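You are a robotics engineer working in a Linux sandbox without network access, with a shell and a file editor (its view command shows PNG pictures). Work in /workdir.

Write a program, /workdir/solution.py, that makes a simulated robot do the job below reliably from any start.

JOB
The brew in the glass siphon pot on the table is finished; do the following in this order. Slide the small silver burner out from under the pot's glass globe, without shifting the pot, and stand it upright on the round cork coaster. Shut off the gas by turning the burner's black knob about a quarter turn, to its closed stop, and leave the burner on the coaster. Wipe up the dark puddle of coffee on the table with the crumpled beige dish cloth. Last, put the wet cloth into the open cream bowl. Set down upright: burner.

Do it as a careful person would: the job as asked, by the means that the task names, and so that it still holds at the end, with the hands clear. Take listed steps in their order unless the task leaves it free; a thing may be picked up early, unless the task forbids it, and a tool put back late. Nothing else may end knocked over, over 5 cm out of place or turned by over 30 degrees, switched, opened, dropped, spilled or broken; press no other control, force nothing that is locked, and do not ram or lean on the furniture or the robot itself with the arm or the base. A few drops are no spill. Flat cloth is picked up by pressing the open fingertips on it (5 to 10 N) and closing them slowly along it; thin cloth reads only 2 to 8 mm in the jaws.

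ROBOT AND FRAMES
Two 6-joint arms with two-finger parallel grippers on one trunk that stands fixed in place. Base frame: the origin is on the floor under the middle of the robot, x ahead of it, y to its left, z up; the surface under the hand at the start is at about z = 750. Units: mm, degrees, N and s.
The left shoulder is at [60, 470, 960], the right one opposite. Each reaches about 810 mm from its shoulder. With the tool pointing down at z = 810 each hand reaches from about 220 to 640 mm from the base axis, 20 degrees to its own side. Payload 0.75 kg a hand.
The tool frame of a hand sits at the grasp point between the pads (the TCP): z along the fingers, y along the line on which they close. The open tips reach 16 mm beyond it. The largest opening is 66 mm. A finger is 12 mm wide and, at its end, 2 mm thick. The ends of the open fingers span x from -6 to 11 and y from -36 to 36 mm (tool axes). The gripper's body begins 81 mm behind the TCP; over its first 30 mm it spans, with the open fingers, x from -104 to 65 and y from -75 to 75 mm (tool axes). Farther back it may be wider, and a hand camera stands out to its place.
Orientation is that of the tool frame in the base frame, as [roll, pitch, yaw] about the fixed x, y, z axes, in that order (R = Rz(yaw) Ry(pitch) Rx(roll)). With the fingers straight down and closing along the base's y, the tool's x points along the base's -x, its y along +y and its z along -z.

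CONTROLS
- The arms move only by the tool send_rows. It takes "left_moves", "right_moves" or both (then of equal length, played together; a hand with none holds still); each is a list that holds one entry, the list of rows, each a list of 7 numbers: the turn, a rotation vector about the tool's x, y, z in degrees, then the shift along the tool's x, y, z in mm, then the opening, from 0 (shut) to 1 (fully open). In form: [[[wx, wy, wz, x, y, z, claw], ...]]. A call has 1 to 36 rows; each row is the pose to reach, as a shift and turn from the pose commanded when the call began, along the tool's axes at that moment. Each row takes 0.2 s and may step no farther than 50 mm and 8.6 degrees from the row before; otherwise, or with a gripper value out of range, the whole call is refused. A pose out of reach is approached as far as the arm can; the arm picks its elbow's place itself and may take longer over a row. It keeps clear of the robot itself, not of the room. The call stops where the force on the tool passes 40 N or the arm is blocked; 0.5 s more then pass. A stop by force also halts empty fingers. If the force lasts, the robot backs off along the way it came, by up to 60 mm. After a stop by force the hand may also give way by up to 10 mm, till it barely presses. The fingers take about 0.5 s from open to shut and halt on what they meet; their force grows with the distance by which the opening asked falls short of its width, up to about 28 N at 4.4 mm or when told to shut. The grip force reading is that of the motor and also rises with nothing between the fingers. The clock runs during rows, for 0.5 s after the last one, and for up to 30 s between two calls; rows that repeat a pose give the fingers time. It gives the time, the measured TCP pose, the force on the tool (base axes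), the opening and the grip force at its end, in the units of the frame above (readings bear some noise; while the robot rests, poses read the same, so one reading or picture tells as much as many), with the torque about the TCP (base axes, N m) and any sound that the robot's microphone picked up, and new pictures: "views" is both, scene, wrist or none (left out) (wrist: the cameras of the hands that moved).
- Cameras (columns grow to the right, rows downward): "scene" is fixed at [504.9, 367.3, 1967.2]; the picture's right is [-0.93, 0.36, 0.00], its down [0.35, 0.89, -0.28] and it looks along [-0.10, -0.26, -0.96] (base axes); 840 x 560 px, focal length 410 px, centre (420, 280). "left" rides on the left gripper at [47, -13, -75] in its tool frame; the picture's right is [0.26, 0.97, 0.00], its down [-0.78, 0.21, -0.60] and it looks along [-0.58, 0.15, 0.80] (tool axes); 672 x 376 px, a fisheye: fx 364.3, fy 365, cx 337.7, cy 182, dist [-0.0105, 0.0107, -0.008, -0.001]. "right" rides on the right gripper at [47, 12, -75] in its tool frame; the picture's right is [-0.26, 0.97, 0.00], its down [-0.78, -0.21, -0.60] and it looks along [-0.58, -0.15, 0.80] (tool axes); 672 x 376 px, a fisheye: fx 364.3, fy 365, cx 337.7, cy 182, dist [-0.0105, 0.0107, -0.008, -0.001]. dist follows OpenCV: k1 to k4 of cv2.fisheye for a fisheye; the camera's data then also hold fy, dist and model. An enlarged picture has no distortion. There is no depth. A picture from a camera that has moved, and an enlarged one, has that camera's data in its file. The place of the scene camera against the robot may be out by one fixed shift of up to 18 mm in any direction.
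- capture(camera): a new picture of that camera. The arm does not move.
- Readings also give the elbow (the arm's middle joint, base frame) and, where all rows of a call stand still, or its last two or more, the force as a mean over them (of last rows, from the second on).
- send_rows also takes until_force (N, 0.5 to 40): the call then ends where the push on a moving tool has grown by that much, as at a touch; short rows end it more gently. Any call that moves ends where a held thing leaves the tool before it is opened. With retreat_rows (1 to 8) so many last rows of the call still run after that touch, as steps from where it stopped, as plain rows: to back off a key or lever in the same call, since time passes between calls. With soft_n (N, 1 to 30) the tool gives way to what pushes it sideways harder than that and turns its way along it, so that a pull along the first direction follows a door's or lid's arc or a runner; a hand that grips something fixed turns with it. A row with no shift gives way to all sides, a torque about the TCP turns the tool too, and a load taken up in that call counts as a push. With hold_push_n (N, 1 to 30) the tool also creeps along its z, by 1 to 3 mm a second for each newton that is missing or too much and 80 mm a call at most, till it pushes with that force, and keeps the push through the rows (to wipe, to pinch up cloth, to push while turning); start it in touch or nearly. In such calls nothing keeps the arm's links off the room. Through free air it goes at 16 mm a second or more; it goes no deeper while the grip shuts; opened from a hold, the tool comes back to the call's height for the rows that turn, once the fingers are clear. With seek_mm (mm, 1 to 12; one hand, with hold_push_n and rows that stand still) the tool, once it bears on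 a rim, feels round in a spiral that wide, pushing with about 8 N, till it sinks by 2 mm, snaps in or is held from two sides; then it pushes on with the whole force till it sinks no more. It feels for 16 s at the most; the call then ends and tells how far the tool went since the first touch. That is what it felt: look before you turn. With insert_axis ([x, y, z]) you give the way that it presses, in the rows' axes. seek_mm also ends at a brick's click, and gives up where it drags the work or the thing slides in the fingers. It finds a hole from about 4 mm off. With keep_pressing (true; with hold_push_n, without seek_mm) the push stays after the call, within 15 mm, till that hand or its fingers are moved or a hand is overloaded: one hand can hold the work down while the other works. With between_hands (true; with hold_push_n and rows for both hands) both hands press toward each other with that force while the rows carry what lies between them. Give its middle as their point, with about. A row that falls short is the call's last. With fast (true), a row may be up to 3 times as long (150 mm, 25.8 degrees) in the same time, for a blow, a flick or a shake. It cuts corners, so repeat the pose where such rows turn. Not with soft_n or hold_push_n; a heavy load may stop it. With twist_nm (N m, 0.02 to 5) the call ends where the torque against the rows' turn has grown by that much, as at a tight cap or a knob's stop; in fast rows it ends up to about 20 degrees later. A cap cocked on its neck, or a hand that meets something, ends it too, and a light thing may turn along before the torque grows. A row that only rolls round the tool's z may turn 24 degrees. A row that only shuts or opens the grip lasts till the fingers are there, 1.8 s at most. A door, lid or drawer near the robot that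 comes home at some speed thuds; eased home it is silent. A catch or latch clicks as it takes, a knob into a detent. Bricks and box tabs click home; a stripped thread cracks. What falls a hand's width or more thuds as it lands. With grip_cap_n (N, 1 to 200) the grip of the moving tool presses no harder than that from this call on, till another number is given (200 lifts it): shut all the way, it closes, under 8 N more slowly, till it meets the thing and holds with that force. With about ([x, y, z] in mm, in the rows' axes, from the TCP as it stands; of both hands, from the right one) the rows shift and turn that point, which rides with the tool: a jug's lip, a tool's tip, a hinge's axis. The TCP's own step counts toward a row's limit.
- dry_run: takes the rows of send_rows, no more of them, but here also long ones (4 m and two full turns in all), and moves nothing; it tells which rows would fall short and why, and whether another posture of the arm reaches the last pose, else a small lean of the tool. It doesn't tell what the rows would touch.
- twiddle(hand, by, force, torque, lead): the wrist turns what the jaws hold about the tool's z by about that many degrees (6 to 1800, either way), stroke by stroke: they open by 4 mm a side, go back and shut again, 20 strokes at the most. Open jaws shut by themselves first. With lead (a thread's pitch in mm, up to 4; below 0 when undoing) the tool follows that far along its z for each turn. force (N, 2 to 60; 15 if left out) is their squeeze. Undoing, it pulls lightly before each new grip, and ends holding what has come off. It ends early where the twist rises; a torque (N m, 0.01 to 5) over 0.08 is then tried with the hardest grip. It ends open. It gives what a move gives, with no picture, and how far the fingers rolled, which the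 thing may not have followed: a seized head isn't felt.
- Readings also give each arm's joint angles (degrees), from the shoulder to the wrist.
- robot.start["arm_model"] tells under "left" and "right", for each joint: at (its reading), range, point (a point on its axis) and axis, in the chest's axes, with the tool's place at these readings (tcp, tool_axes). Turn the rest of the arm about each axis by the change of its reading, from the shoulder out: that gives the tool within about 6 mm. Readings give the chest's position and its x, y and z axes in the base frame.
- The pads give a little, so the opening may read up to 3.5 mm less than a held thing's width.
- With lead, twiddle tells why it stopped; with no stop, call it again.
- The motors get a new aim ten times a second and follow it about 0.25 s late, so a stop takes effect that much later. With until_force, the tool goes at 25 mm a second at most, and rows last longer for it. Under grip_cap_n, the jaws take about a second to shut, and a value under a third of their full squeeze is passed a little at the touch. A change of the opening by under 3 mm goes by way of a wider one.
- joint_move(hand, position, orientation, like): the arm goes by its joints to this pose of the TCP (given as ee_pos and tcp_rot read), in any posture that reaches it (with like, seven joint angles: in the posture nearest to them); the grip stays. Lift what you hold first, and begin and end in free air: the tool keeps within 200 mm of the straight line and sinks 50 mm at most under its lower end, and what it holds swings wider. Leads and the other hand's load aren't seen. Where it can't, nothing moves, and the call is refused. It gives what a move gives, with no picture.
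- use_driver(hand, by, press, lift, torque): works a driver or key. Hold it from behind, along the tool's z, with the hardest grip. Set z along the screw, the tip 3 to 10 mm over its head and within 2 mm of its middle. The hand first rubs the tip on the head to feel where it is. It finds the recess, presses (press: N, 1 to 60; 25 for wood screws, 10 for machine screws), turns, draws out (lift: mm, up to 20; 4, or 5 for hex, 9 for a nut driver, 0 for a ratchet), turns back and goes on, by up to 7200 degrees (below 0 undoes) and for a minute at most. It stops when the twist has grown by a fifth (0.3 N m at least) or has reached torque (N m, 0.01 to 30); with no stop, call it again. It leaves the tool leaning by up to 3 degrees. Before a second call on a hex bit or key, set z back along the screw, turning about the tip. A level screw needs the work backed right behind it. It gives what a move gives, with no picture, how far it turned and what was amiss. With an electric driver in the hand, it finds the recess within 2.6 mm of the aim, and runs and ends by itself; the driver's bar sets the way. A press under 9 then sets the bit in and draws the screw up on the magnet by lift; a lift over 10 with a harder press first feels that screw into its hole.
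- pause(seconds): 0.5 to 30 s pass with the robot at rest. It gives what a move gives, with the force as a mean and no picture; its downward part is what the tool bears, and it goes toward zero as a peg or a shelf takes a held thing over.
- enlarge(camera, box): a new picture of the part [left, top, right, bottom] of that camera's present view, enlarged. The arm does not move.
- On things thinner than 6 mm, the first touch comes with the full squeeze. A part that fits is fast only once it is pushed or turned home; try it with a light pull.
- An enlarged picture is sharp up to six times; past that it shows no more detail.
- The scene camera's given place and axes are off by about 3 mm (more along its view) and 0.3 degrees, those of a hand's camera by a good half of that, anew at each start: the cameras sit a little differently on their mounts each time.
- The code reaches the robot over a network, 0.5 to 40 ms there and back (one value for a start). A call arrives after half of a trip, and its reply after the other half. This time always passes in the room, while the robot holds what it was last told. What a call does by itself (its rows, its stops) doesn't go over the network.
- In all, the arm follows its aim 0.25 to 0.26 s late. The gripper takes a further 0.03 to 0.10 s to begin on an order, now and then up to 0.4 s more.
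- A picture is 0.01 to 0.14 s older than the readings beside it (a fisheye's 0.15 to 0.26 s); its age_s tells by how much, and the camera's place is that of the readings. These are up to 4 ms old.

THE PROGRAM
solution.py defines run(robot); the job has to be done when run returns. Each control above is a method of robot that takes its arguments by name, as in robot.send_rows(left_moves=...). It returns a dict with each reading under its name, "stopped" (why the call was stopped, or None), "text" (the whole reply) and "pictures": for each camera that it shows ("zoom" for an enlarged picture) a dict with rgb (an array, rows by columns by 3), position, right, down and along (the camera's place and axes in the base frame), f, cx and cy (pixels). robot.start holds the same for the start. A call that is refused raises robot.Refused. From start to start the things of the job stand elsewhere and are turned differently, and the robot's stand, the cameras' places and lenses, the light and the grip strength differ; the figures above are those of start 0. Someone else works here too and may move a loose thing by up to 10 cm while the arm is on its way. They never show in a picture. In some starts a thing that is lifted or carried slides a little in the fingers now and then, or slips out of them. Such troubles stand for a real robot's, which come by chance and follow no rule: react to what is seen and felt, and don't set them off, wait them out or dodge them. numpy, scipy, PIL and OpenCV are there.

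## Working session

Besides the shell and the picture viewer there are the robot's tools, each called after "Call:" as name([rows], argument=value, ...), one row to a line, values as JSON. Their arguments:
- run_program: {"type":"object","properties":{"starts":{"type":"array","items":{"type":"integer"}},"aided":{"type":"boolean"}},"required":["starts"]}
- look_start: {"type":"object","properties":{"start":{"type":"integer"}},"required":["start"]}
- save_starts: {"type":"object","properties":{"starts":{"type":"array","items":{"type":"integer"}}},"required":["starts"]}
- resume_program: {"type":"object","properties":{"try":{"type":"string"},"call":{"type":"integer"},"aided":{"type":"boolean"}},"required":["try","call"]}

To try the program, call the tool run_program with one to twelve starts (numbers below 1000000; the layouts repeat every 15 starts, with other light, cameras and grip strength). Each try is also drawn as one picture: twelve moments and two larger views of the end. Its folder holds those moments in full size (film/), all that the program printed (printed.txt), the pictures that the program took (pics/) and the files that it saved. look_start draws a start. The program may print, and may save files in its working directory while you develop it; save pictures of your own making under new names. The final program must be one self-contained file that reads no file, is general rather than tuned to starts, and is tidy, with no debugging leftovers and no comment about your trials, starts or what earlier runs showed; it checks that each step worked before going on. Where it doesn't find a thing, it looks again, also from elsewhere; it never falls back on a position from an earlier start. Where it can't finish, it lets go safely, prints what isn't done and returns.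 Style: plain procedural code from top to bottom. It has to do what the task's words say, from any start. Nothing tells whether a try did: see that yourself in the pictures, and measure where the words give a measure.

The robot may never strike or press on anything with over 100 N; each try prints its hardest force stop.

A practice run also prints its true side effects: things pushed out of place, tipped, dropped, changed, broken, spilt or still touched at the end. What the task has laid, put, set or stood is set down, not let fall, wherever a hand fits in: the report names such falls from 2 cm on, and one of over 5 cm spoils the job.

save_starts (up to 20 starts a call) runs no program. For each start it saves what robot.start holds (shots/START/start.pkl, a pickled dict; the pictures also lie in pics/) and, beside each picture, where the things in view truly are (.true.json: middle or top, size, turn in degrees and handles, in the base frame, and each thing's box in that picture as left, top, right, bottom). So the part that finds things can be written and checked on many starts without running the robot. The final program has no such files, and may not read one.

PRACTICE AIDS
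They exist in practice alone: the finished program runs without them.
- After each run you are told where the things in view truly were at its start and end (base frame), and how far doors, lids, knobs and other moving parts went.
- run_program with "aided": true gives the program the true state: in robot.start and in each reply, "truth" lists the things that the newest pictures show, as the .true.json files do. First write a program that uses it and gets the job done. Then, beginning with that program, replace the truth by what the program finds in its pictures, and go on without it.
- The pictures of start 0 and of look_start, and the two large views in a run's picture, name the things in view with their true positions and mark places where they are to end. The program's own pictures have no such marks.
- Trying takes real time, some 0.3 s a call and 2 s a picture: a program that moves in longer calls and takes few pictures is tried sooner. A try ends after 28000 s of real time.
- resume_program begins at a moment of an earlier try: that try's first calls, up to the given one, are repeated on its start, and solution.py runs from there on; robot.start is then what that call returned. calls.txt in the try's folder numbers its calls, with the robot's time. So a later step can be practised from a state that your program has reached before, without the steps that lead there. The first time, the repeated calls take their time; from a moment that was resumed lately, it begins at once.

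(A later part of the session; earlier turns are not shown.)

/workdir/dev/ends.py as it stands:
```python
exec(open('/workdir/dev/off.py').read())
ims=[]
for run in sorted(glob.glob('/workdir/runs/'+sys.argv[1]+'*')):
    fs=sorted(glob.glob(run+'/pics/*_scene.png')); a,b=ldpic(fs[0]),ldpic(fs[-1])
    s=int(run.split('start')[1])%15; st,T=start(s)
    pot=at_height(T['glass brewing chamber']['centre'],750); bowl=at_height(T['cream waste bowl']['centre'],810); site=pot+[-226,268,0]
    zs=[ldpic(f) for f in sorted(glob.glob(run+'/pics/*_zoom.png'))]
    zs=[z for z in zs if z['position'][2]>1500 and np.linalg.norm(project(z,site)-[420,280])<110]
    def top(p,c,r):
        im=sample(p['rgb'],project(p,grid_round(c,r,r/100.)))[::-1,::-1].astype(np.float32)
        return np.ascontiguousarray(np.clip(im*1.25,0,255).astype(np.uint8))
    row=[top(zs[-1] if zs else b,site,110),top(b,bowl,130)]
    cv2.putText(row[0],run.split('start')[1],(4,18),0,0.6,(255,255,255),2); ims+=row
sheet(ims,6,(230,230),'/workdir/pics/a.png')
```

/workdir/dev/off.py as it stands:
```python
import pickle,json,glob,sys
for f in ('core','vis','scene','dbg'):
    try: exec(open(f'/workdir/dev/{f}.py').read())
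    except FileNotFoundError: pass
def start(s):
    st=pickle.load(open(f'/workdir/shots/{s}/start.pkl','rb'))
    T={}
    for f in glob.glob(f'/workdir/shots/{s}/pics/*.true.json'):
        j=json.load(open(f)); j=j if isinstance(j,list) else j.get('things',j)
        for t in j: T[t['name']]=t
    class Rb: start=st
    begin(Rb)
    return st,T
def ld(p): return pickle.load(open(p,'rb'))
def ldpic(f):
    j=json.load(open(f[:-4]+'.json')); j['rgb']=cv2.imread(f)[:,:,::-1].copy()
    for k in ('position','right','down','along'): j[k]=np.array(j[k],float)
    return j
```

Call:
run_program(starts=[60,47,48,50,43,49,51,52,56,57])

```text
start 60: the program ran to its end; ended at 338 s after 206 calls; force stops 0; side effects: none; picture: runs/025_start60/film.png
truly, at the start (base frame, mm): butane burner middle [530.0, 30.0, 792.0], turned 180.0 degrees; coaster middle [347.0, -11.0, 753.0], turned -107.0 degrees; gas knob middle [530.0, 67.0, 789.0], turned to 90.0 degrees (shut 0.0, open 120.0); beige dish cloth middle [496.0, 388.0, 761.0], its own corners [[522.0, 366.0, 753.0], [460.0, 255.0, 754.0], [369.0, 473.0, 754.0], [605.0, 487.0, 755.0]], 68% lying open; cream waste bowl middle [405.0, 573.0, 784.0], turned 5.0 degrees; glass brewing chamber middle [530.0, 30.0, 979.0], turned 180.0 degrees; smoked plastic grounds cup middle [259.0, -321.0, 778.0], turned 172.0 degrees; paper towel middle [421.0, -234.0, 753.0], its own corners [[538.0, -204.0, 752.0], [342.0, -155.0, 760.0], [310.0, -265.0, 751.0], [514.0, -315.0, 751.0]], 93% lying open; black chamber stand middle [438.0, -264.0, 786.0], turned 180.0 degrees; bamboo stirring paddle middle [477.0, -246.0, 772.0], turned 142.0 degrees; black coffee scoop middle [370.0, -330.0, 756.0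], turned 142.0 degrees; igniter button middle [530.0, -3.0, 795.0], slid to -0.0 (shut 0.0, open 4.0); glass siphon pot middle [554.0, 30.0, 850.0], turned 180.0 degrees
truly, at the end (base frame, mm): butane burner middle [348.0, -3.0, 798.0], turned -174.0 degrees; coaster middle [347.0, -5.0, 753.0], turned -107.0 degrees; gas knob middle [344.0, 34.0, 795.0], turned to -0.0 degrees (shut 0.0, open 120.0); beige dish cloth middle [411.0, 579.0, 791.0], its own corners [[422.0, 567.0, 760.0], [376.0, 586.0, 760.0], [362.0, 561.0, 773.0], [424.0, 602.0, 764.0]], 16% lying open; cream waste bowl middle [405.0, 573.0, 784.0], turned 5.0 degrees; black chamber stand middle [438.0, -264.0, 786.0], turned 180.0 degrees; black coffee scoop middle [370.0, -330.0, 756.0], turned 142.0 degrees; bamboo stirring paddle middle [477.0, -246.0, 772.0], turned 142.0 degrees; paper towel middle [421.0, -234.0, 753.0], its own corners [[538.0, -204.0, 752.0], [342.0, -155.0, 760.0], [310.0, -265.0, 751.0], [514.0, -315.0, 751.0]], 93% lying open; smoked plastic grounds cup middle [259.0, -321.0, 778.0], turned 172.0 degrees; glass brewing chamber middle [530.0, 30.0, 979.0], turned 180.0 degrees
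truly, parts that move: gas knob turns from 0 (shut) to 120 (open) degrees: 90 at the start, -0 to 90 on the way, -0 at the end; igniter button slides from 0 (shut) to 4 (open) mm: -0 at the start, -0 to -0 on the way, -0 at the end
The job is done.

start 47: the program ran to its end; ended at 290 s after 175 calls; force stops 0; side effects: none; picture: runs/025_start47/film.png
truly, at the start (base frame, mm): butane burner middle [530.0, 30.0, 792.0], turned 180.0 degrees; coaster middle [389.0, 6.0, 753.0], turned -73.0 degrees; gas knob middle [530.0, 67.0, 789.0], turned to 90.0 degrees (shut 0.0, open 120.0); beige dish cloth middle [496.0, 388.0, 761.0], its own corners [[522.0, 366.0, 753.0], [460.0, 255.0, 754.0], [369.0, 473.0, 754.0], [605.0, 487.0, 755.0]], 68% lying open; cream waste bowl middle [302.0, 542.0, 784.0], turned 4.0 degrees; glass brewing chamber middle [530.0, 30.0, 979.0], turned 180.0 degrees; glass siphon pot middle [554.0, 30.0, 850.0], turned 180.0 degrees; paper towel middle [421.0, -234.0, 753.0], its own corners [[538.0, -204.0, 752.0], [342.0, -155.0, 760.0], [310.0, -265.0, 751.0], [514.0, -315.0, 751.0]], 93% lying open; igniter button middle [530.0, -3.0, 795.0], slid to -0.0 (shut 0.0, open 4.0); smoked plastic grounds cup middle [259.0, -321.0, 778.0], turned 172.0 degrees; black chamber stand middle [438.0, -264.0, 786.0], turned 180.0 degrees; bamboo stirring paddle middle [477.0, -246.0, 772.0], turned 142.0 degrees; black coffee scoop middle [370.0, -330.0, 756.0], turned 142.0 degrees
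truly, at the end (base frame, mm): butane burner middle [387.0, 11.0, 798.0], turned -147.0 degrees; coaster middle [388.0, 9.0, 753.0], turned -73.0 degrees; gas knob middle [367.0, 42.0, 795.0], turned to -0.0 degrees (shut 0.0, open 120.0); beige dish cloth middle [312.0, 541.0, 790.0], its own corners [[304.0, 537.0, 761.0], [278.0, 522.0, 763.0], [286.0, 573.0, 765.0], [296.0, 569.0, 761.0]], 18% lying open; cream waste bowl middle [302.0, 542.0, 784.0], turned 4.0 degrees; black chamber stand middle [438.0, -264.0, 786.0], turned 180.0 degrees; black coffee scoop middle [370.0, -330.0, 756.0], turned 142.0 degrees; bamboo stirring paddle middle [477.0, -246.0, 772.0], turned 142.0 degrees; paper towel middle [421.0, -234.0, 753.0], its own corners [[538.0, -204.0, 752.0], [342.0, -155.0, 760.0], [310.0, -265.0, 751.0], [514.0, -315.0, 751.0]], 93% lying open; smoked plastic grounds cup middle [259.0, -321.0, 778.0], turned 172.0 degrees; glass brewing chamber middle [530.0, 30.0, 979.0], turned 180.0 degrees
truly, parts that move: gas knob turns from 0 (shut) to 120 (open) degrees: 90 at the start, -0 to 90 on the way, -0 at the end; igniter button slides from 0 (shut) to 4 (open) mm: -0 at the start, -0 to -0 on the way, -0 at the end
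The job is done.

start 48: the program ran to its end; ended at 397 s after 238 calls; force stops 0; side effects: none; picture: runs/025_start48/film.png
truly, at the start (base frame, mm): butane burner middle [530.0, 30.0, 792.0], turned 180.0 degrees; coaster middle [262.0, -79.0, 753.0], turned 7.0 degrees; beige dish cloth middle [496.0, 388.0, 761.0], its own corners [[522.0, 366.0, 753.0], [460.0, 255.0, 754.0], [369.0, 473.0, 754.0], [605.0, 487.0, 755.0]], 68% lying open; cream waste bowl middle [330.0, 669.0, 784.0], turned 87.0 degrees; glass brewing chamber middle [530.0, 30.0, 979.0], turned 180.0 degrees; igniter button middle [530.0, -3.0, 795.0], slid to -0.0 (shut 0.0, open 4.0); glass siphon pot middle [554.0, 30.0, 850.0], turned 180.0 degrees; paper towel middle [421.0, -234.0, 753.0], its own corners [[538.0, -204.0, 752.0], [342.0, -155.0, 760.0], [310.0, -265.0, 751.0], [514.0, -315.0, 751.0]], 93% lying open; black chamber stand middle [438.0, -264.0, 786.0], turned 180.0 degrees; bamboo stirring paddle middle [477.0, -246.0, 772.0], turned 142.0 degrees; smoked plastic grounds cup middle [259.0, -321.0, 778.0], turned 172.0 degrees; black coffee scoop middle [370.0, -330.0, 756.0], turned 142.0 degrees
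truly, at the end (base frame, mm): butane burner middle [262.0, -70.0, 798.0], turned 157.0 degrees; coaster middle [263.0, -75.0, 753.0], turned 8.0 degrees; beige dish cloth middle [324.0, 669.0, 789.0], its own corners [[341.0, 641.0, 761.0], [319.0, 644.0, 761.0], [308.0, 688.0, 761.0], [341.0, 693.0, 761.0]], 18% lying open; cream waste bowl middle [330.0, 669.0, 784.0], turned 87.0 degrees; black chamber stand middle [438.0, -264.0, 786.0], turned 180.0 degrees; black coffee scoop middle [370.0, -330.0, 756.0], turned 142.0 degrees; bamboo stirring paddle middle [477.0, -246.0, 772.0], turned 142.0 degrees; paper towel middle [421.0, -234.0, 753.0], its own corners [[538.0, -204.0, 752.0], [342.0, -155.0, 760.0], [310.0, -265.0, 751.0], [514.0, -315.0, 751.0]], 93% lying open; smoked plastic grounds cup middle [259.0, -321.0, 778.0], turned 172.0 degrees; glass brewing chamber middle [530.0, 30.0, 979.0], turned 180.0 degrees
truly, parts that move: igniter button slides from 0 (shut) to 4 (open) mm: -0 at the start, -0 to -0 on the way, -0 at the end; gas knob turns from 0 (shut) to 120 (open) degrees: 90 at the start, -0 to 90 on the way, -0 at the end
The job is done.

start 50: the program ran to its end; ended at 375 s after 221 calls; force stops 0; side effects: none; picture: runs/025_start50/film.png
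truly, at the start (base frame, mm): butane burner middle [580.0, 80.0, 792.0], turned 180.0 degrees; coaster middle [289.0, 31.0, 753.0], turned 161.0 degrees; beige dish cloth middle [546.0, 438.0, 761.0], its own corners [[572.0, 416.0, 753.0], [510.0, 305.0, 754.0], [419.0, 523.0, 754.0], [655.0, 537.0, 755.0]], 68% lying open; cream waste bowl middle [340.0, 602.0, 784.0], turned 67.0 degrees; glass brewing chamber middle [580.0, 80.0, 979.0], turned 180.0 degrees; paper towel middle [471.0, -184.0, 753.0], its own corners [[588.0, -154.0, 752.0], [392.0, -105.0, 760.0], [361.0, -215.0, 751.0], [564.0, -265.0, 751.0]], 93% lying open; igniter button middle [580.0, 47.0, 795.0], slid to -0.0 (shut 0.0, open 4.0); glass siphon pot middle [604.0, 80.0, 850.0], turned 180.0 degrees; bamboo stirring paddle middle [527.0, -196.0, 772.0], turned 142.0 degrees; black chamber stand middle [488.0, -214.0, 786.0], turned 180.0 degrees; smoked plastic grounds cup middle [309.0, -271.0, 778.0], turned 172.0 degrees; black coffee scoop middle [420.0, -280.0, 756.0], turned 142.0 degrees
truly, at the end (base frame, mm): butane burner middle [293.0, 28.0, 798.0], turned 167.0 degrees; coaster middle [292.0, 30.0, 753.0], turned 159.0 degrees; beige dish cloth middle [335.0, 621.0, 793.0], its own corners [[369.0, 616.0, 761.0], [324.0, 596.0, 760.0], [303.0, 639.0, 779.0], [375.0, 673.0, 777.0]], 21% lying open; cream waste bowl middle [340.0, 604.0, 784.0], turned 68.0 degrees; black coffee scoop middle [420.0, -280.0, 756.0], turned 142.0 degrees; black chamber stand middle [488.0, -214.0, 786.0], turned 180.0 degrees; smoked plastic grounds cup middle [309.0, -271.0, 778.0], turned 172.0 degrees; bamboo stirring paddle middle [527.0, -196.0, 772.0], turned 142.0 degrees; paper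 towel middle [471.0, -184.0, 753.0], its own corners [[588.0, -154.0, 752.0], [392.0, -105.0, 760.0], [361.0, -215.0, 751.0], [564.0, -265.0, 751.0]], 93% lying open
truly, parts that move: igniter button slides from 0 (shut) to 4 (open) mm: -0 at the start, -0 to -0 on the way, -0 at the end; gas knob turns from 0 (shut) to 120 (open) degrees: 90 at the start, -0 to 90 on the way, -0 at the end
The job is done.

start 43: the program ran to its end; ended at 312 s after 191 calls; force stops 0; side effects: none; picture: runs/025_start43/film.png
truly, at the start (base frame, mm): butane burner middle [580.0, 30.0, 792.0], turned -180.0 degrees; coaster middle [365.0, -7.0, 753.0], turned 39.0 degrees; gas knob middle [580.0, 67.0, 789.0], turned to 90.0 degrees (shut 0.0, open 120.0); beige dish cloth middle [545.0, 389.0, 761.0], its own corners [[571.0, 366.0, 753.0], [509.0, 255.0, 754.0], [424.0, 462.0, 772.0], [652.0, 490.0, 755.0]], 68% lying open; cream waste bowl middle [407.0, 517.0, 784.0], turned 3.0 degrees; glass brewing chamber middle [580.0, 30.0, 979.0], turned 180.0 degrees; paper towel middle [471.0, -233.0, 753.0], its own corners [[588.0, -204.0, 752.0], [392.0, -155.0, 760.0], [361.0, -265.0, 751.0], [564.0, -315.0, 751.0]], 93% lying open; smoked plastic grounds cup middle [309.0, -321.0, 778.0], turned 172.0 degrees; black chamber stand middle [488.0, -264.0, 786.0], turned -180.0 degrees; bamboo stirring paddle middle [527.0, -246.0, 772.0], turned 142.0 degrees; black coffee scoop middle [420.0, -330.0, 756.0], turned 142.0 degrees; igniter button middle [580.0, -3.0, 795.0], slid to -0.0 (shut 0.0, open 4.0); glass siphon pot middle [604.0, 30.0, 850.0], turned 180.0 degrees
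truly, at the end (base frame, mm): butane burner middle [370.0, 4.0, 798.0], turned -161.0 degrees; coaster middle [365.0, 0.0, 753.0], turned 40.0 degrees; gas knob middle [358.0, 39.0, 795.0], turned to -0.0 degrees (shut 0.0, open 120.0); beige dish cloth middle [413.0, 509.0, 792.0], its own corners [[407.0, 492.0, 760.0], [372.0, 482.0, 776.0], [360.0, 535.0, 777.0], [428.0, 533.0, 760.0]], 17% lying open; cream waste bowl middle [407.0, 517.0, 784.0], turned 3.0 degrees; black coffee scoop middle [420.0, -330.0, 756.0], turned 142.0 degrees; black chamber stand middle [488.0, -264.0, 786.0], turned -180.0 degrees; smoked plastic grounds cup middle [309.0, -321.0, 778.0], turned 172.0 degrees; bamboo stirring paddle middle [527.0, -246.0, 772.0], turned 142.0 degrees; paper towel middle [471.0, -233.0, 753.0], its own corners [[588.0, -204.0, 752.0], [392.0, -155.0, 760.0], [361.0, -265.0, 751.0], [564.0, -315.0, 751.0]], 93% lying open; glass brewing chamber middle [580.0, 30.0, 979.0], turned 180.0 degrees
truly, parts that move: gas knob turns from 0 (shut) to 120 (open) degrees: 90 at the start, -0 to 90 on the way, -0 at the end; igniter button slides from 0 (shut) to 4 (open) mm: -0 at the start, -0 to -0 on the way, -0 at the end
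The job is done.

start 49: the program ran to its end; ended at 353 s after 212 calls; force stops 0; side effects: none; picture: runs/025_start49/film.png
truly, at the start (base frame, mm): butane burner middle [530.0, 80.0, 792.0], turned 180.0 degrees; coaster middle [312.0, 4.0, 753.0], turned -139.0 degrees; gas knob middle [530.0, 117.0, 789.0], turned to 90.0 degrees (shut 0.0, open 120.0); beige dish cloth middle [496.0, 438.0, 761.0], its own corners [[522.0, 416.0, 753.0], [460.0, 305.0, 754.0], [369.0, 523.0, 754.0], [605.0, 537.0, 755.0]], 68% lying open; cream waste bowl middle [358.0, 684.0, 784.0], turned 120.0 degrees; glass brewing chamber middle [530.0, 80.0, 979.0], turned 180.0 degrees; paper towel middle [421.0, -184.0, 753.0], its own corners [[538.0, -154.0, 752.0], [342.0, -105.0, 760.0], [311.0, -215.0, 751.0], [514.0, -265.0, 751.0]], 93% lying open; bamboo stirring paddle middle [477.0, -196.0, 772.0], turned 142.0 degrees; black chamber stand middle [438.0, -214.0, 786.0], turned 180.0 degrees; glass siphon pot middle [554.0, 80.0, 850.0], turned 180.0 degrees; black coffee scoop middle [370.0, -280.0, 756.0], turned 142.0 degrees; smoked plastic grounds cup middle [259.0, -271.0, 778.0], turned 172.0 degrees
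truly, at the end (base frame, mm): butane burner middle [313.0, -4.0, 798.0], turned -177.0 degrees; coaster middle [312.0, -4.0, 753.0], turned -139.0 degrees; gas knob middle [311.0, 34.0, 795.0], turned to -0.0 degrees (shut 0.0, open 120.0); beige dish cloth middle [353.0, 692.0, 792.0], its own corners [[372.0, 678.0, 760.0], [321.0, 690.0, 766.0], [333.0, 673.0, 760.0], [359.0, 726.0, 771.0]], 18% lying open; cream waste bowl middle [358.0, 684.0, 784.0], turned 120.0 degrees; black coffee scoop middle [370.0, -280.0, 756.0], turned 142.0 degrees; black chamber stand middle [438.0, -214.0, 786.0], turned 180.0 degrees; bamboo stirring paddle middle [477.0, -196.0, 772.0], turned 142.0 degrees; smoked plastic grounds cup middle [259.0, -271.0, 778.0], turned 172.0 degrees; paper towel middle [421.0, -184.0, 753.0], its own corners [[538.0, -154.0, 752.0], [342.0, -105.0, 760.0], [311.0, -215.0, 751.0], [514.0, -265.0, 751.0]], 93% lying open; glass brewing chamber middle [530.0, 80.0, 979.0], turned 180.0 degrees
truly, parts that move: gas knob turns from 0 (shut) to 120 (open) degrees: 90 at the start, -0 to 90 on the way, -0 at the end; igniter button slides from 0 (shut) to 4 (open) mm: -0 at the start, -0 to -0 on the way, -0 at the end
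The job is done.

start 51: the program ran to its end; ended at 355 s after 215 calls; force stops 0; side effects: none; picture: runs/025_start51/film.png
truly, at the start (base frame, mm): butane burner middle [580.0, -20.0, 792.0], turned 180.0 degrees; coaster middle [262.0, -116.0, 753.0], turned -44.0 degrees; gas knob middle [580.0, 17.0, 789.0], turned to 90.0 degrees (shut 0.0, open 120.0); beige dish cloth middle [546.0, 338.0, 761.0], its own corners [[571.0, 316.0, 753.0], [510.0, 205.0, 754.0], [419.0, 423.0, 754.0], [655.0, 437.0, 755.0]], 68% lying open; cream waste bowl middle [264.0, 542.0, 784.0], turned 2.0 degrees; glass brewing chamber middle [580.0, -20.0, 979.0], turned 180.0 degrees; paper towel middle [471.0, -284.0, 753.0], its own corners [[588.0, -254.0, 752.0], [392.0, -205.0, 760.0], [360.0, -315.0, 751.0], [564.0, -365.0, 751.0]], 93% lying open; smoked plastic grounds cup middle [309.0, -371.0, 778.0], turned 172.0 degrees; igniter button middle [580.0, -53.0, 795.0], slid to -0.0 (shut 0.0, open 4.0); black chamber stand middle [488.0, -314.0, 786.0], turned 180.0 degrees; bamboo stirring paddle middle [527.0, -296.0, 772.0], turned 142.0 degrees; glass siphon pot middle [604.0, -20.0, 850.0], turned 180.0 degrees; black coffee scoop middle [420.0, -380.0, 756.0], turned 142.0 degrees
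truly, at the end (base frame, mm): butane burner middle [263.0, -129.0, 798.0], turned 154.0 degrees; coaster middle [260.0, -128.0, 753.0], turned -43.0 degrees; gas knob middle [279.0, -95.0, 795.0], turned to -0.0 degrees (shut 0.0, open 120.0); beige dish cloth middle [266.0, 545.0, 790.0], its own corners [[276.0, 540.0, 760.0], [240.0, 557.0, 761.0], [202.0, 543.0, 820.0], [267.0, 576.0, 763.0]], 18% lying open; cream waste bowl middle [264.0, 542.0, 784.0], turned 2.0 degrees; black coffee scoop middle [420.0, -380.0, 756.0], turned 142.0 degrees; black chamber stand middle [488.0, -314.0, 786.0], turned 180.0 degrees; bamboo stirring paddle middle [527.0, -296.0, 772.0], turned 142.0 degrees; smoked plastic grounds cup middle [309.0, -371.0, 778.0], turned 172.0 degrees; paper towel middle [471.0, -284.0, 753.0], its own corners [[588.0, -254.0, 752.0], [392.0, -205.0, 760.0], [360.0, -315.0, 751.0], [564.0, -365.0, 751.0]], 93% lying open; glass brewing chamber middle [580.0, -20.0, 979.0], turned 180.0 degrees
truly, parts that move: gas knob turns from 0 (shut) to 120 (open) degrees: 90 at the start, -0 to 90 on the way, -0 at the end; igniter button slides from 0 (shut) to 4 (open) mm: -0 at the start, -0 to -0 on the way, -0 at the end
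The job is done.

start 52: the program ran to its end; ended at 315 s after 186 calls; force stops 0; side effects: none; picture: runs/025_start52/film.png
truly, at the start (base frame, mm): butane burner middle [580.0, 30.0, 792.0], turned 180.0 degrees; coaster middle [438.0, -20.0, 753.0], turned 125.0 degrees; gas knob middle [580.0, 67.0, 789.0], turned to 90.0 degrees (shut 0.0, open 120.0); beige dish cloth middle [546.0, 388.0, 761.0], its own corners [[572.0, 366.0, 753.0], [510.0, 255.0, 754.0], [419.0, 473.0, 754.0], [655.0, 487.0, 755.0]], 68% lying open; cream waste bowl middle [259.0, 548.0, 784.0], turned 75.0 degrees; glass brewing chamber middle [580.0, 30.0, 979.0], turned 180.0 degrees; paper towel middle [471.0, -234.0, 753.0], its own corners [[588.0, -204.0, 752.0], [392.0, -155.0, 760.0], [360.0, -265.0, 751.0], [564.0, -315.0, 751.0]], 93% lying open; smoked plastic grounds cup middle [309.0, -321.0, 778.0], turned 172.0 degrees; black chamber stand middle [488.0, -264.0, 786.0], turned 180.0 degrees; bamboo stirring paddle middle [527.0, -246.0, 772.0], turned 142.0 degrees; black coffee scoop middle [420.0, -330.0, 756.0], turned 142.0 degrees; igniter button middle [580.0, -3.0, 795.0], slid to -0.0 (shut 0.0, open 4.0); glass siphon pot middle [604.0, 30.0, 850.0], turned 180.0 degrees
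truly, at the end (base frame, mm): butane burner middle [436.0, -10.0, 798.0], turned -142.0 degrees; coaster middle [437.0, -13.0, 753.0], turned 124.0 degrees; beige dish cloth middle [269.0, 546.0, 793.0], its own corners [[260.0, 544.0, 760.0], [232.0, 544.0, 765.0], [215.0, 579.0, 783.0], [290.0, 544.0, 768.0]], 18% lying open; cream waste bowl middle [259.0, 548.0, 784.0], turned 75.0 degrees; black coffee scoop middle [420.0, -330.0, 756.0], turned 142.0 degrees; black chamber stand middle [488.0, -264.0, 786.0], turned 180.0 degrees; smoked plastic grounds cup middle [309.0, -321.0, 778.0], turned 172.0 degrees; bamboo stirring paddle middle [527.0, -246.0, 772.0], turned 142.0 degrees; paper towel middle [471.0, -234.0, 753.0], its own corners [[588.0, -204.0, 752.0], [392.0, -155.0, 760.0], [360.0, -265.0, 751.0], [564.0, -315.0, 751.0]], 93% lying open
truly, parts that move: gas knob turns from 0 (shut) to 120 (open) degrees: 90 at the start, -0 to 90 on the way, 0.2 at the end; igniter button slides from 0 (shut) to 4 (open) mm: -0 at the start, -0 to -0 on the way, -0 at the end
The job is done.

start 56: the program ran to its end; ended at 351 s after 209 calls; force stops 0; side effects: none; picture: runs/025_start56/film.png
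truly, at the start (base frame, mm): butane burner middle [530.0, 30.0, 792.0], turned 180.0 degrees; coaster middle [221.0, -117.0, 753.0], turned -28.0 degrees; gas knob middle [530.0, 67.0, 789.0], turned to 90.0 degrees (shut 0.0, open 120.0); beige dish cloth middle [496.0, 388.0, 761.0], its own corners [[522.0, 366.0, 753.0], [460.0, 255.0, 754.0], [369.0, 473.0, 754.0], [605.0, 487.0, 755.0]], 68% lying open; cream waste bowl middle [272.0, 542.0, 784.0], turned 65.0 degrees; glass brewing chamber middle [530.0, 30.0, 979.0], turned 180.0 degrees; glass siphon pot middle [554.0, 30.0, 850.0], turned 180.0 degrees; igniter button middle [530.0, -3.0, 795.0], slid to -0.0 (shut 0.0, open 4.0); smoked plastic grounds cup middle [259.0, -321.0, 778.0], turned 172.0 degrees; paper towel middle [421.0, -234.0, 753.0], its own corners [[538.0, -204.0, 752.0], [342.0, -155.0, 760.0], [310.0, -265.0, 751.0], [514.0, -315.0, 751.0]], 93% lying open; black chamber stand middle [438.0, -264.0, 786.0], turned 180.0 degrees; bamboo stirring paddle middle [477.0, -246.0, 772.0], turned 142.0 degrees; black coffee scoop middle [370.0, -330.0, 756.0], turned 142.0 degrees
truly, at the end (base frame, mm): butane burner middle [225.0, -126.0, 798.0], turned 148.0 degrees; coaster middle [219.0, -123.0, 753.0], turned -29.0 degrees; gas knob middle [245.0, -94.0, 795.0], turned to -0.0 degrees (shut 0.0, open 120.0); beige dish cloth middle [278.0, 533.0, 793.0], its own corners [[293.0, 532.0, 760.0], [247.0, 520.0, 763.0], [245.0, 537.0, 761.0], [272.0, 577.0, 764.0]], 18% lying open; cream waste bowl middle [272.0, 542.0, 784.0], turned 65.0 degrees; black chamber stand middle [438.0, -264.0, 786.0], turned 180.0 degrees; black coffee scoop middle [370.0, -330.0, 756.0], turned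 142.0 degrees; bamboo stirring paddle middle [477.0, -246.0, 772.0], turned 142.0 degrees; paper towel middle [421.0, -234.0, 753.0], its own corners [[538.0, -204.0, 752.0], [342.0, -155.0, 760.0], [310.0, -265.0, 751.0], [514.0, -315.0, 751.0]], 93% lying open; smoked plastic grounds cup middle [259.0, -321.0, 778.0], turned 172.0 degrees; glass brewing chamber middle [530.0, 30.0, 979.0], turned 180.0 degrees
truly, parts that move: gas knob turns from 0 (shut) to 120 (open) degrees: 90 at the start, -0 to 90 on the way, -0 at the end; igniter button slides from 0 (shut) to 4 (open) mm: -0 at the start, -0 to -0 on the way, -0 at the end
The job is done.

start 57: the program ran to its end; ended at 397 s after 241 calls; force stops 1, the hardest at 40 N; side effects: none; picture: runs/025_start57/film.png
truly, at the start (base frame, mm): butane burner middle [530.0, 30.0, 792.0], turned -180.0 degrees; coaster middle [236.0, -112.0, 753.0], turned 73.0 degrees; gas knob middle [530.0, 67.0, 789.0], turned to 90.0 degrees (shut 0.0, open 120.0); beige dish cloth middle [496.0, 389.0, 761.0], its own corners [[521.0, 366.0, 753.0], [459.0, 255.0, 754.0], [369.0, 473.0, 754.0], [605.0, 488.0, 755.0]], 68% lying open; cream waste bowl middle [358.0, 599.0, 784.0], turned 66.0 degrees; glass brewing chamber middle [530.0, 30.0, 979.0], turned 180.0 degrees; paper towel middle [421.0, -233.0, 753.0], its own corners [[538.0, -204.0, 752.0], [342.0, -155.0, 760.0], [311.0, -265.0, 751.0], [514.0, -315.0, 751.0]], 93% lying open; bamboo stirring paddle middle [477.0, -246.0, 772.0], turned 142.0 degrees; black chamber stand middle [438.0, -264.0, 786.0], turned -180.0 degrees; igniter button middle [530.0, -3.0, 795.0], slid to -0.0 (shut 0.0, open 4.0); black coffee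 scoop middle [370.0, -330.0, 756.0], turned 142.0 degrees; glass siphon pot middle [554.0, 30.0, 850.0], turned 180.0 degrees; smoked plastic grounds cup middle [259.0, -321.0, 778.0], turned 172.0 degrees
truly, at the end (base frame, mm): butane burner middle [239.0, -117.0, 798.0], turned 146.0 degrees; coaster middle [233.0, -119.0, 753.0], turned 73.0 degrees; beige dish cloth middle [362.0, 603.0, 790.0], its own corners [[371.0, 592.0, 761.0], [338.0, 572.0, 763.0], [336.0, 626.0, 764.0], [351.0, 692.0, 814.0]], 21% lying open; cream waste bowl middle [358.0, 599.0, 784.0], turned 67.0 degrees; black chamber stand middle [438.0, -264.0, 786.0], turned -180.0 degrees; black coffee scoop middle [370.0, -330.0, 756.0], turned 142.0 degrees; bamboo stirring paddle middle [477.0, -246.0, 772.0], turned 142.0 degrees; paper towel middle [421.0, -233.0, 753.0], its own corners [[538.0, -204.0, 752.0], [342.0, -155.0, 760.0], [311.0, -265.0, 751.0], [514.0, -315.0, 751.0]], 93% lying open; smoked plastic grounds cup middle [259.0, -321.0, 778.0], turned 172.0 degrees; glass brewing chamber middle [530.0, 30.0, 979.0], turned 180.0 degrees
truly, parts that move: gas knob turns from 0 (shut) to 120 (open) degrees: 90 at the start, -0 to 90 on the way, -0 at the end; igniter button slides from 0 (shut) to 4 (open) mm: -0 at the start, -0 to -0 on the way, -0 at the end
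The job is done.
```

```bash
cd /workdir; python3 dev/sum.py 025; python3 dev/ends.py 025; grep -n -B12 -A12 STOPPED runs/025_start57/log.txt | cut -c1-200
```

```text
== 025_start43
5:way(33.29 8) 37:grip24.8 80:q0.44 86:K(90.00 0.67) 86:rolls(-28.00 28.00) 108:K(39.00 0.55) 108:rolls(-28.00 28.00) 137:K(-1.50 0.62) 137:ckTrue 147:share0.00 151:ps([6 4 0] 0.94) 156:ps([-1 10 0] 0.86) 180:pinchTrue 223:wipeTrue 226:st1255 277:wipeTrue 280:st([] []) 310:bowlTrue 312:share0.88
== 025_start47
5:way(35.50 8) 30:grip24.4 76:K(91.50 0.64) 76:rolls(-28.00 28.00) 96:K(31.50 0.65) 96:rolls(-24.75 24.75) 118:K(-1.50 0.64) 118:ckTrue 129:share0.00 132:ps([-9 0 0.] 0.98) 137:ps([4 0 0] 0.89) 163:pinchTrue 205:wipeTrue 208:st52 253:wipeTrue 256:st([] []) 287:bowlTrue 289:share0.67
== 025_start48
6:way(35.00 8) 50:grip25.3 87:way(107.91 45) 119:grip24.9 161:K(90.00 0.67) 161:rolls(-28.00 28.00) 191:K(33.00 0.68) 191:rolls(-25.50 25.50) 220:K(-1.50 0.49) 220:ckTrue 232:share0.00 235:ps([0 1 0] 1.00) 240:ps([-1 3 0] 0.91) 268:pinchTrue 309:wipeTrue 313:st16 359:wipeTrue 363:st([] []) 393:bowlTrue 396:share0.88
== 025_start49
5:way(36.50 8) 32:grip25.1 64:way(107.24 45) 96:grip25.1 135:K(90.00 0.62) 135:rolls(-28.00 28.00) 157:K(33.00 0.57) 157:rolls(-25.50 25.50) 180:K(-1.50 0.49) 180:ckTrue 191:share0.00 194:ps([-9 0 0.] 0.98) 199:ps([0 -10 0.] 0.92) 222:pinchTrue 264:wipeTrue 267:st497 316:wipeTrue 319:st([] []) 349:bowlTrue 352:share0.90
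== 025_start50
5:way(36.00 8) 42:grip25.2 77:way(107.18 45) 110:grip25.2 149:K(91.50 0.62) 149:rolls(-28.00 28.00) 172:K(31.50 0.55) 172:rolls(-24.75 24.75) 198:K(-1.50 0.51) 198:ckTrue 209:share0.00 213:ps([-6 13 0] 0.95) 217:ps([-6 -9 0.] 0.90) 248:pinchTrue 290:wipeTrue 293:st([] []) 338:wipeTrue 342:st([] []) 372:bowlTrue 375:share0.87
== 025_start51
5:way(31.10 8) 42:grip25.0 69:way(101.78 45) 98:grip25.0 137:K(90.00 0.68) 137:rolls(-28.00 28.00) 159:K(33.00 0.67) 159:rolls(-25.50 25.50) 182:K(-3.00 0.48) 182:ckTrue 194:share0.01 197:ps([-4 9 0] 0.90) 202:ps([-1 -15 0] 0.89) 225:pinchTrue 266:wipeTrue 269:st2210 318:wipeTrue 321:st([] []) 352:bowlTrue 354:share0.95
== 025_start52
6:way(34.22 8) 39:grip25.1 92:K(90.00 0.68) 92:rolls(-28.00 28.00) 121:K(31.50 0.61) 121:rolls(-24.75 24.75) 144:K(0.00 0.58) 144:ckTrue 154:share0.02 158:ps([-3 -6 0.] 0.99) 163:ps([-3 -4 0] 0.93) 188:pinchTrue 227:wipeTrue 230:st572 277:wipeTrue 281:st([] []) 312:bowlTrue 315:share0.97
== 025_start56
6:way(35.50 8) 37:grip24.9 57:SHORT ["ld meet the robot's body; short by 3.0 mm and 0.0 degrees)"] 62:way(108.92 45) 87:grip25.3 125:K(90.00 0.63) 125:rolls(-28.00 28.00) 151:K(34.50 0.63) 151:rolls(-26.25 26.25) 178:K(1.50 0.57) 178:ckTrue 190:share0.00 193:ps([-1 9 0] 0.92) 198:ps([-2 -11 0] 0.92) 222:pinchTrue 263:wipeTrue 267:st752 314:wipeTrue 317:st([] []) 348:bowlTrue 351:share0.86
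== 025_start57
5:way(35.00 8) 41:grip24.7 72:way(108.36 45) 92:q0.18 92:q0.24 98:NOGRASP 102:way(112.66 45) 137:grip25.2 178:K(90.00 0.68) 178:rolls(-28.00 28.00) 198:K(33.00 0.62) 198:rolls(-25.50 25.50) 228:K(1.50 0.56) 228:ckTrue 239:share0.00 243:ps([-6 3 0.] 0.96) 247:ps([-3 -6 0.] 0.93) 269:pinchTrue 308:wipeTrue 311:st922 327:STOPPED  after the stop); the commanded pose is now the measured one 360:wipeTrue 363:st([] []) 394:bowlTrue 396:share0.90
== 025_start60
5:way(35.00 8) 28:grip25.0 59:way(101.35 45) 85:grip25.2 121:K(91.50 0.67) 121:rolls(-28.00 28.00) 149:K(36.00 0.65) 149:rolls(-27.00 27.00) 173:K(0.00 0.56) 173:ckTrue 184:share0.01 187:ps([10 -6 0] 1.00) 192:ps([10 9 0] 0.88) 215:pinchTrue 257:wipeTrue 260:st53 302:wipeTrue 306:st([] []) 335:bowlTrue 338:share0.93
234- 308.4 wipe_over  -> True 
235- 311.7   steer l [ 493.  547. 1110.] err [-1.2  1.6 -1.1] F [-22.  -5. -15.] op 4.2 j5 106 L [-0.2 -0.2  0.3  0.1] 
236- 311.7     pic 44 enlarge scene
237- 311.7 stains_in  -> ([] <(922, 3) mean [320. 327. 750.]>) 
238- 315.6   steer l [ 309.  319. 1109.] err [-0.3 -1.5 -2.6] F [13. -7. 10.] op 4.2 j5 98 L [-0.1 -0.2  0.3 -0.3] 
239- 319.3   steer l [309. 319. 810.] err [ 0.9 -0.2  3.8] F [ 3. -2.  8.] op 4.2 j5 38 L [-0.1 -0.2  0.8 -0.3] 
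240- 320.8   steer l [309. 319. 800.] err [-1.4  0.2 -2.7] F [0. 2. 6.] op 4.2 j5 36 L [-0.1 -0.2  0.8 -0.3] 
241- 321.9   steer l [309. 319. 795.] err [ 1.1 -0.4 -2.1] F [ 3. -2.  8.] op 4.2 j5 35 L [-0.1 -0.2  0.8 -0.3] 
242- 323.0   steer l [309. 319. 790.] err [ 1.4 -0.  -1.8] F [ 2. -2.  8.] op 4.2 j5 34 L [-0.1 -0.2  0.8 -0.3] 
243- 324.1   steer l [309. 319. 785.] err [ 1.8 -0.  -1.3] F [ 2.  2. 11.] op 4.2 j5 33 L [-0.1 -0.2  0.8 -0.3] 
244- 325.2   steer l [309. 319. 780.] err [ 2.2 -0.4  0.6] F [ 0.  2. 19.] op 4.2 j5 32 L [-0.1 -0.2  0.8 -0.3] 
245- 326.5   steer l [309. 319. 775.] err [ 3.  -0.8  3.9] F [-2.  4. 32.] op 4.2 j5 31 L [-0.1 -0.2  0.8 -0.3] 
246: 327.9 STOPPED send_rows stopped in row 4 (left hand): the force on the tool passed its limit at 40 N (the readings are from after the stop); the commanded pose is now the measured one
247- 328.6   swing l [313. 318. 780.] q [ 31.  15. 133.   0.  32.  -0.]
248- 328.6   steer l [309. 319. 770.] err [ 3.1 -0.9 10.1] F [-1.  0. 12.] op 4.2 j5 32 L [-0.1 -0.2  0.8 -0.3] STOP
249- 328.6 touch_down (left [309.5 319.3 800. ] R[ 48.3 173.4  -0. ] 745.00) -> 780.10 
250- 330.3   grip l 0.00 op 4.2 27.2 [312.6 318.4 780.2]
251- 360.2   steer l [ 309.  319. 1110.] err [ 0.7 -3.2 -3.9] F [-11.   7. -12.] op 4.2 j5 98 L [-0.1 -0.3  0.3 -0.3] 
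252- 360.2 wipe_over  -> True 
253- 363.3   steer l [ 493.  547. 1110.] err [ 0.4  0.5 -4. ] F [-22.  -5. -14.] op 4.2 j5 106 L [-0.1 -0.8  0.3 -0.3] 
254- 363.3     pic 45 enlarge scene
255- 363.3 stains_in  -> ([] []) 
256- 364.5   steer l [ 494.  548. 1110.] err [0.3 0.5 0.8] F [-23.  -3. -15.] op 4.2 j5 107 L [-0.1 -0.4  0.1 -0.3] 
257- 366.8   steer l [ 357.  605. 1110.] err [ 1.6 -0.1  0.4] F [14.  5.  9.] op 4.2 j5 98 L [-0.1 -0.4  0.1 -0.2] 
258- 369.1     pic 46 enlarge scene
```

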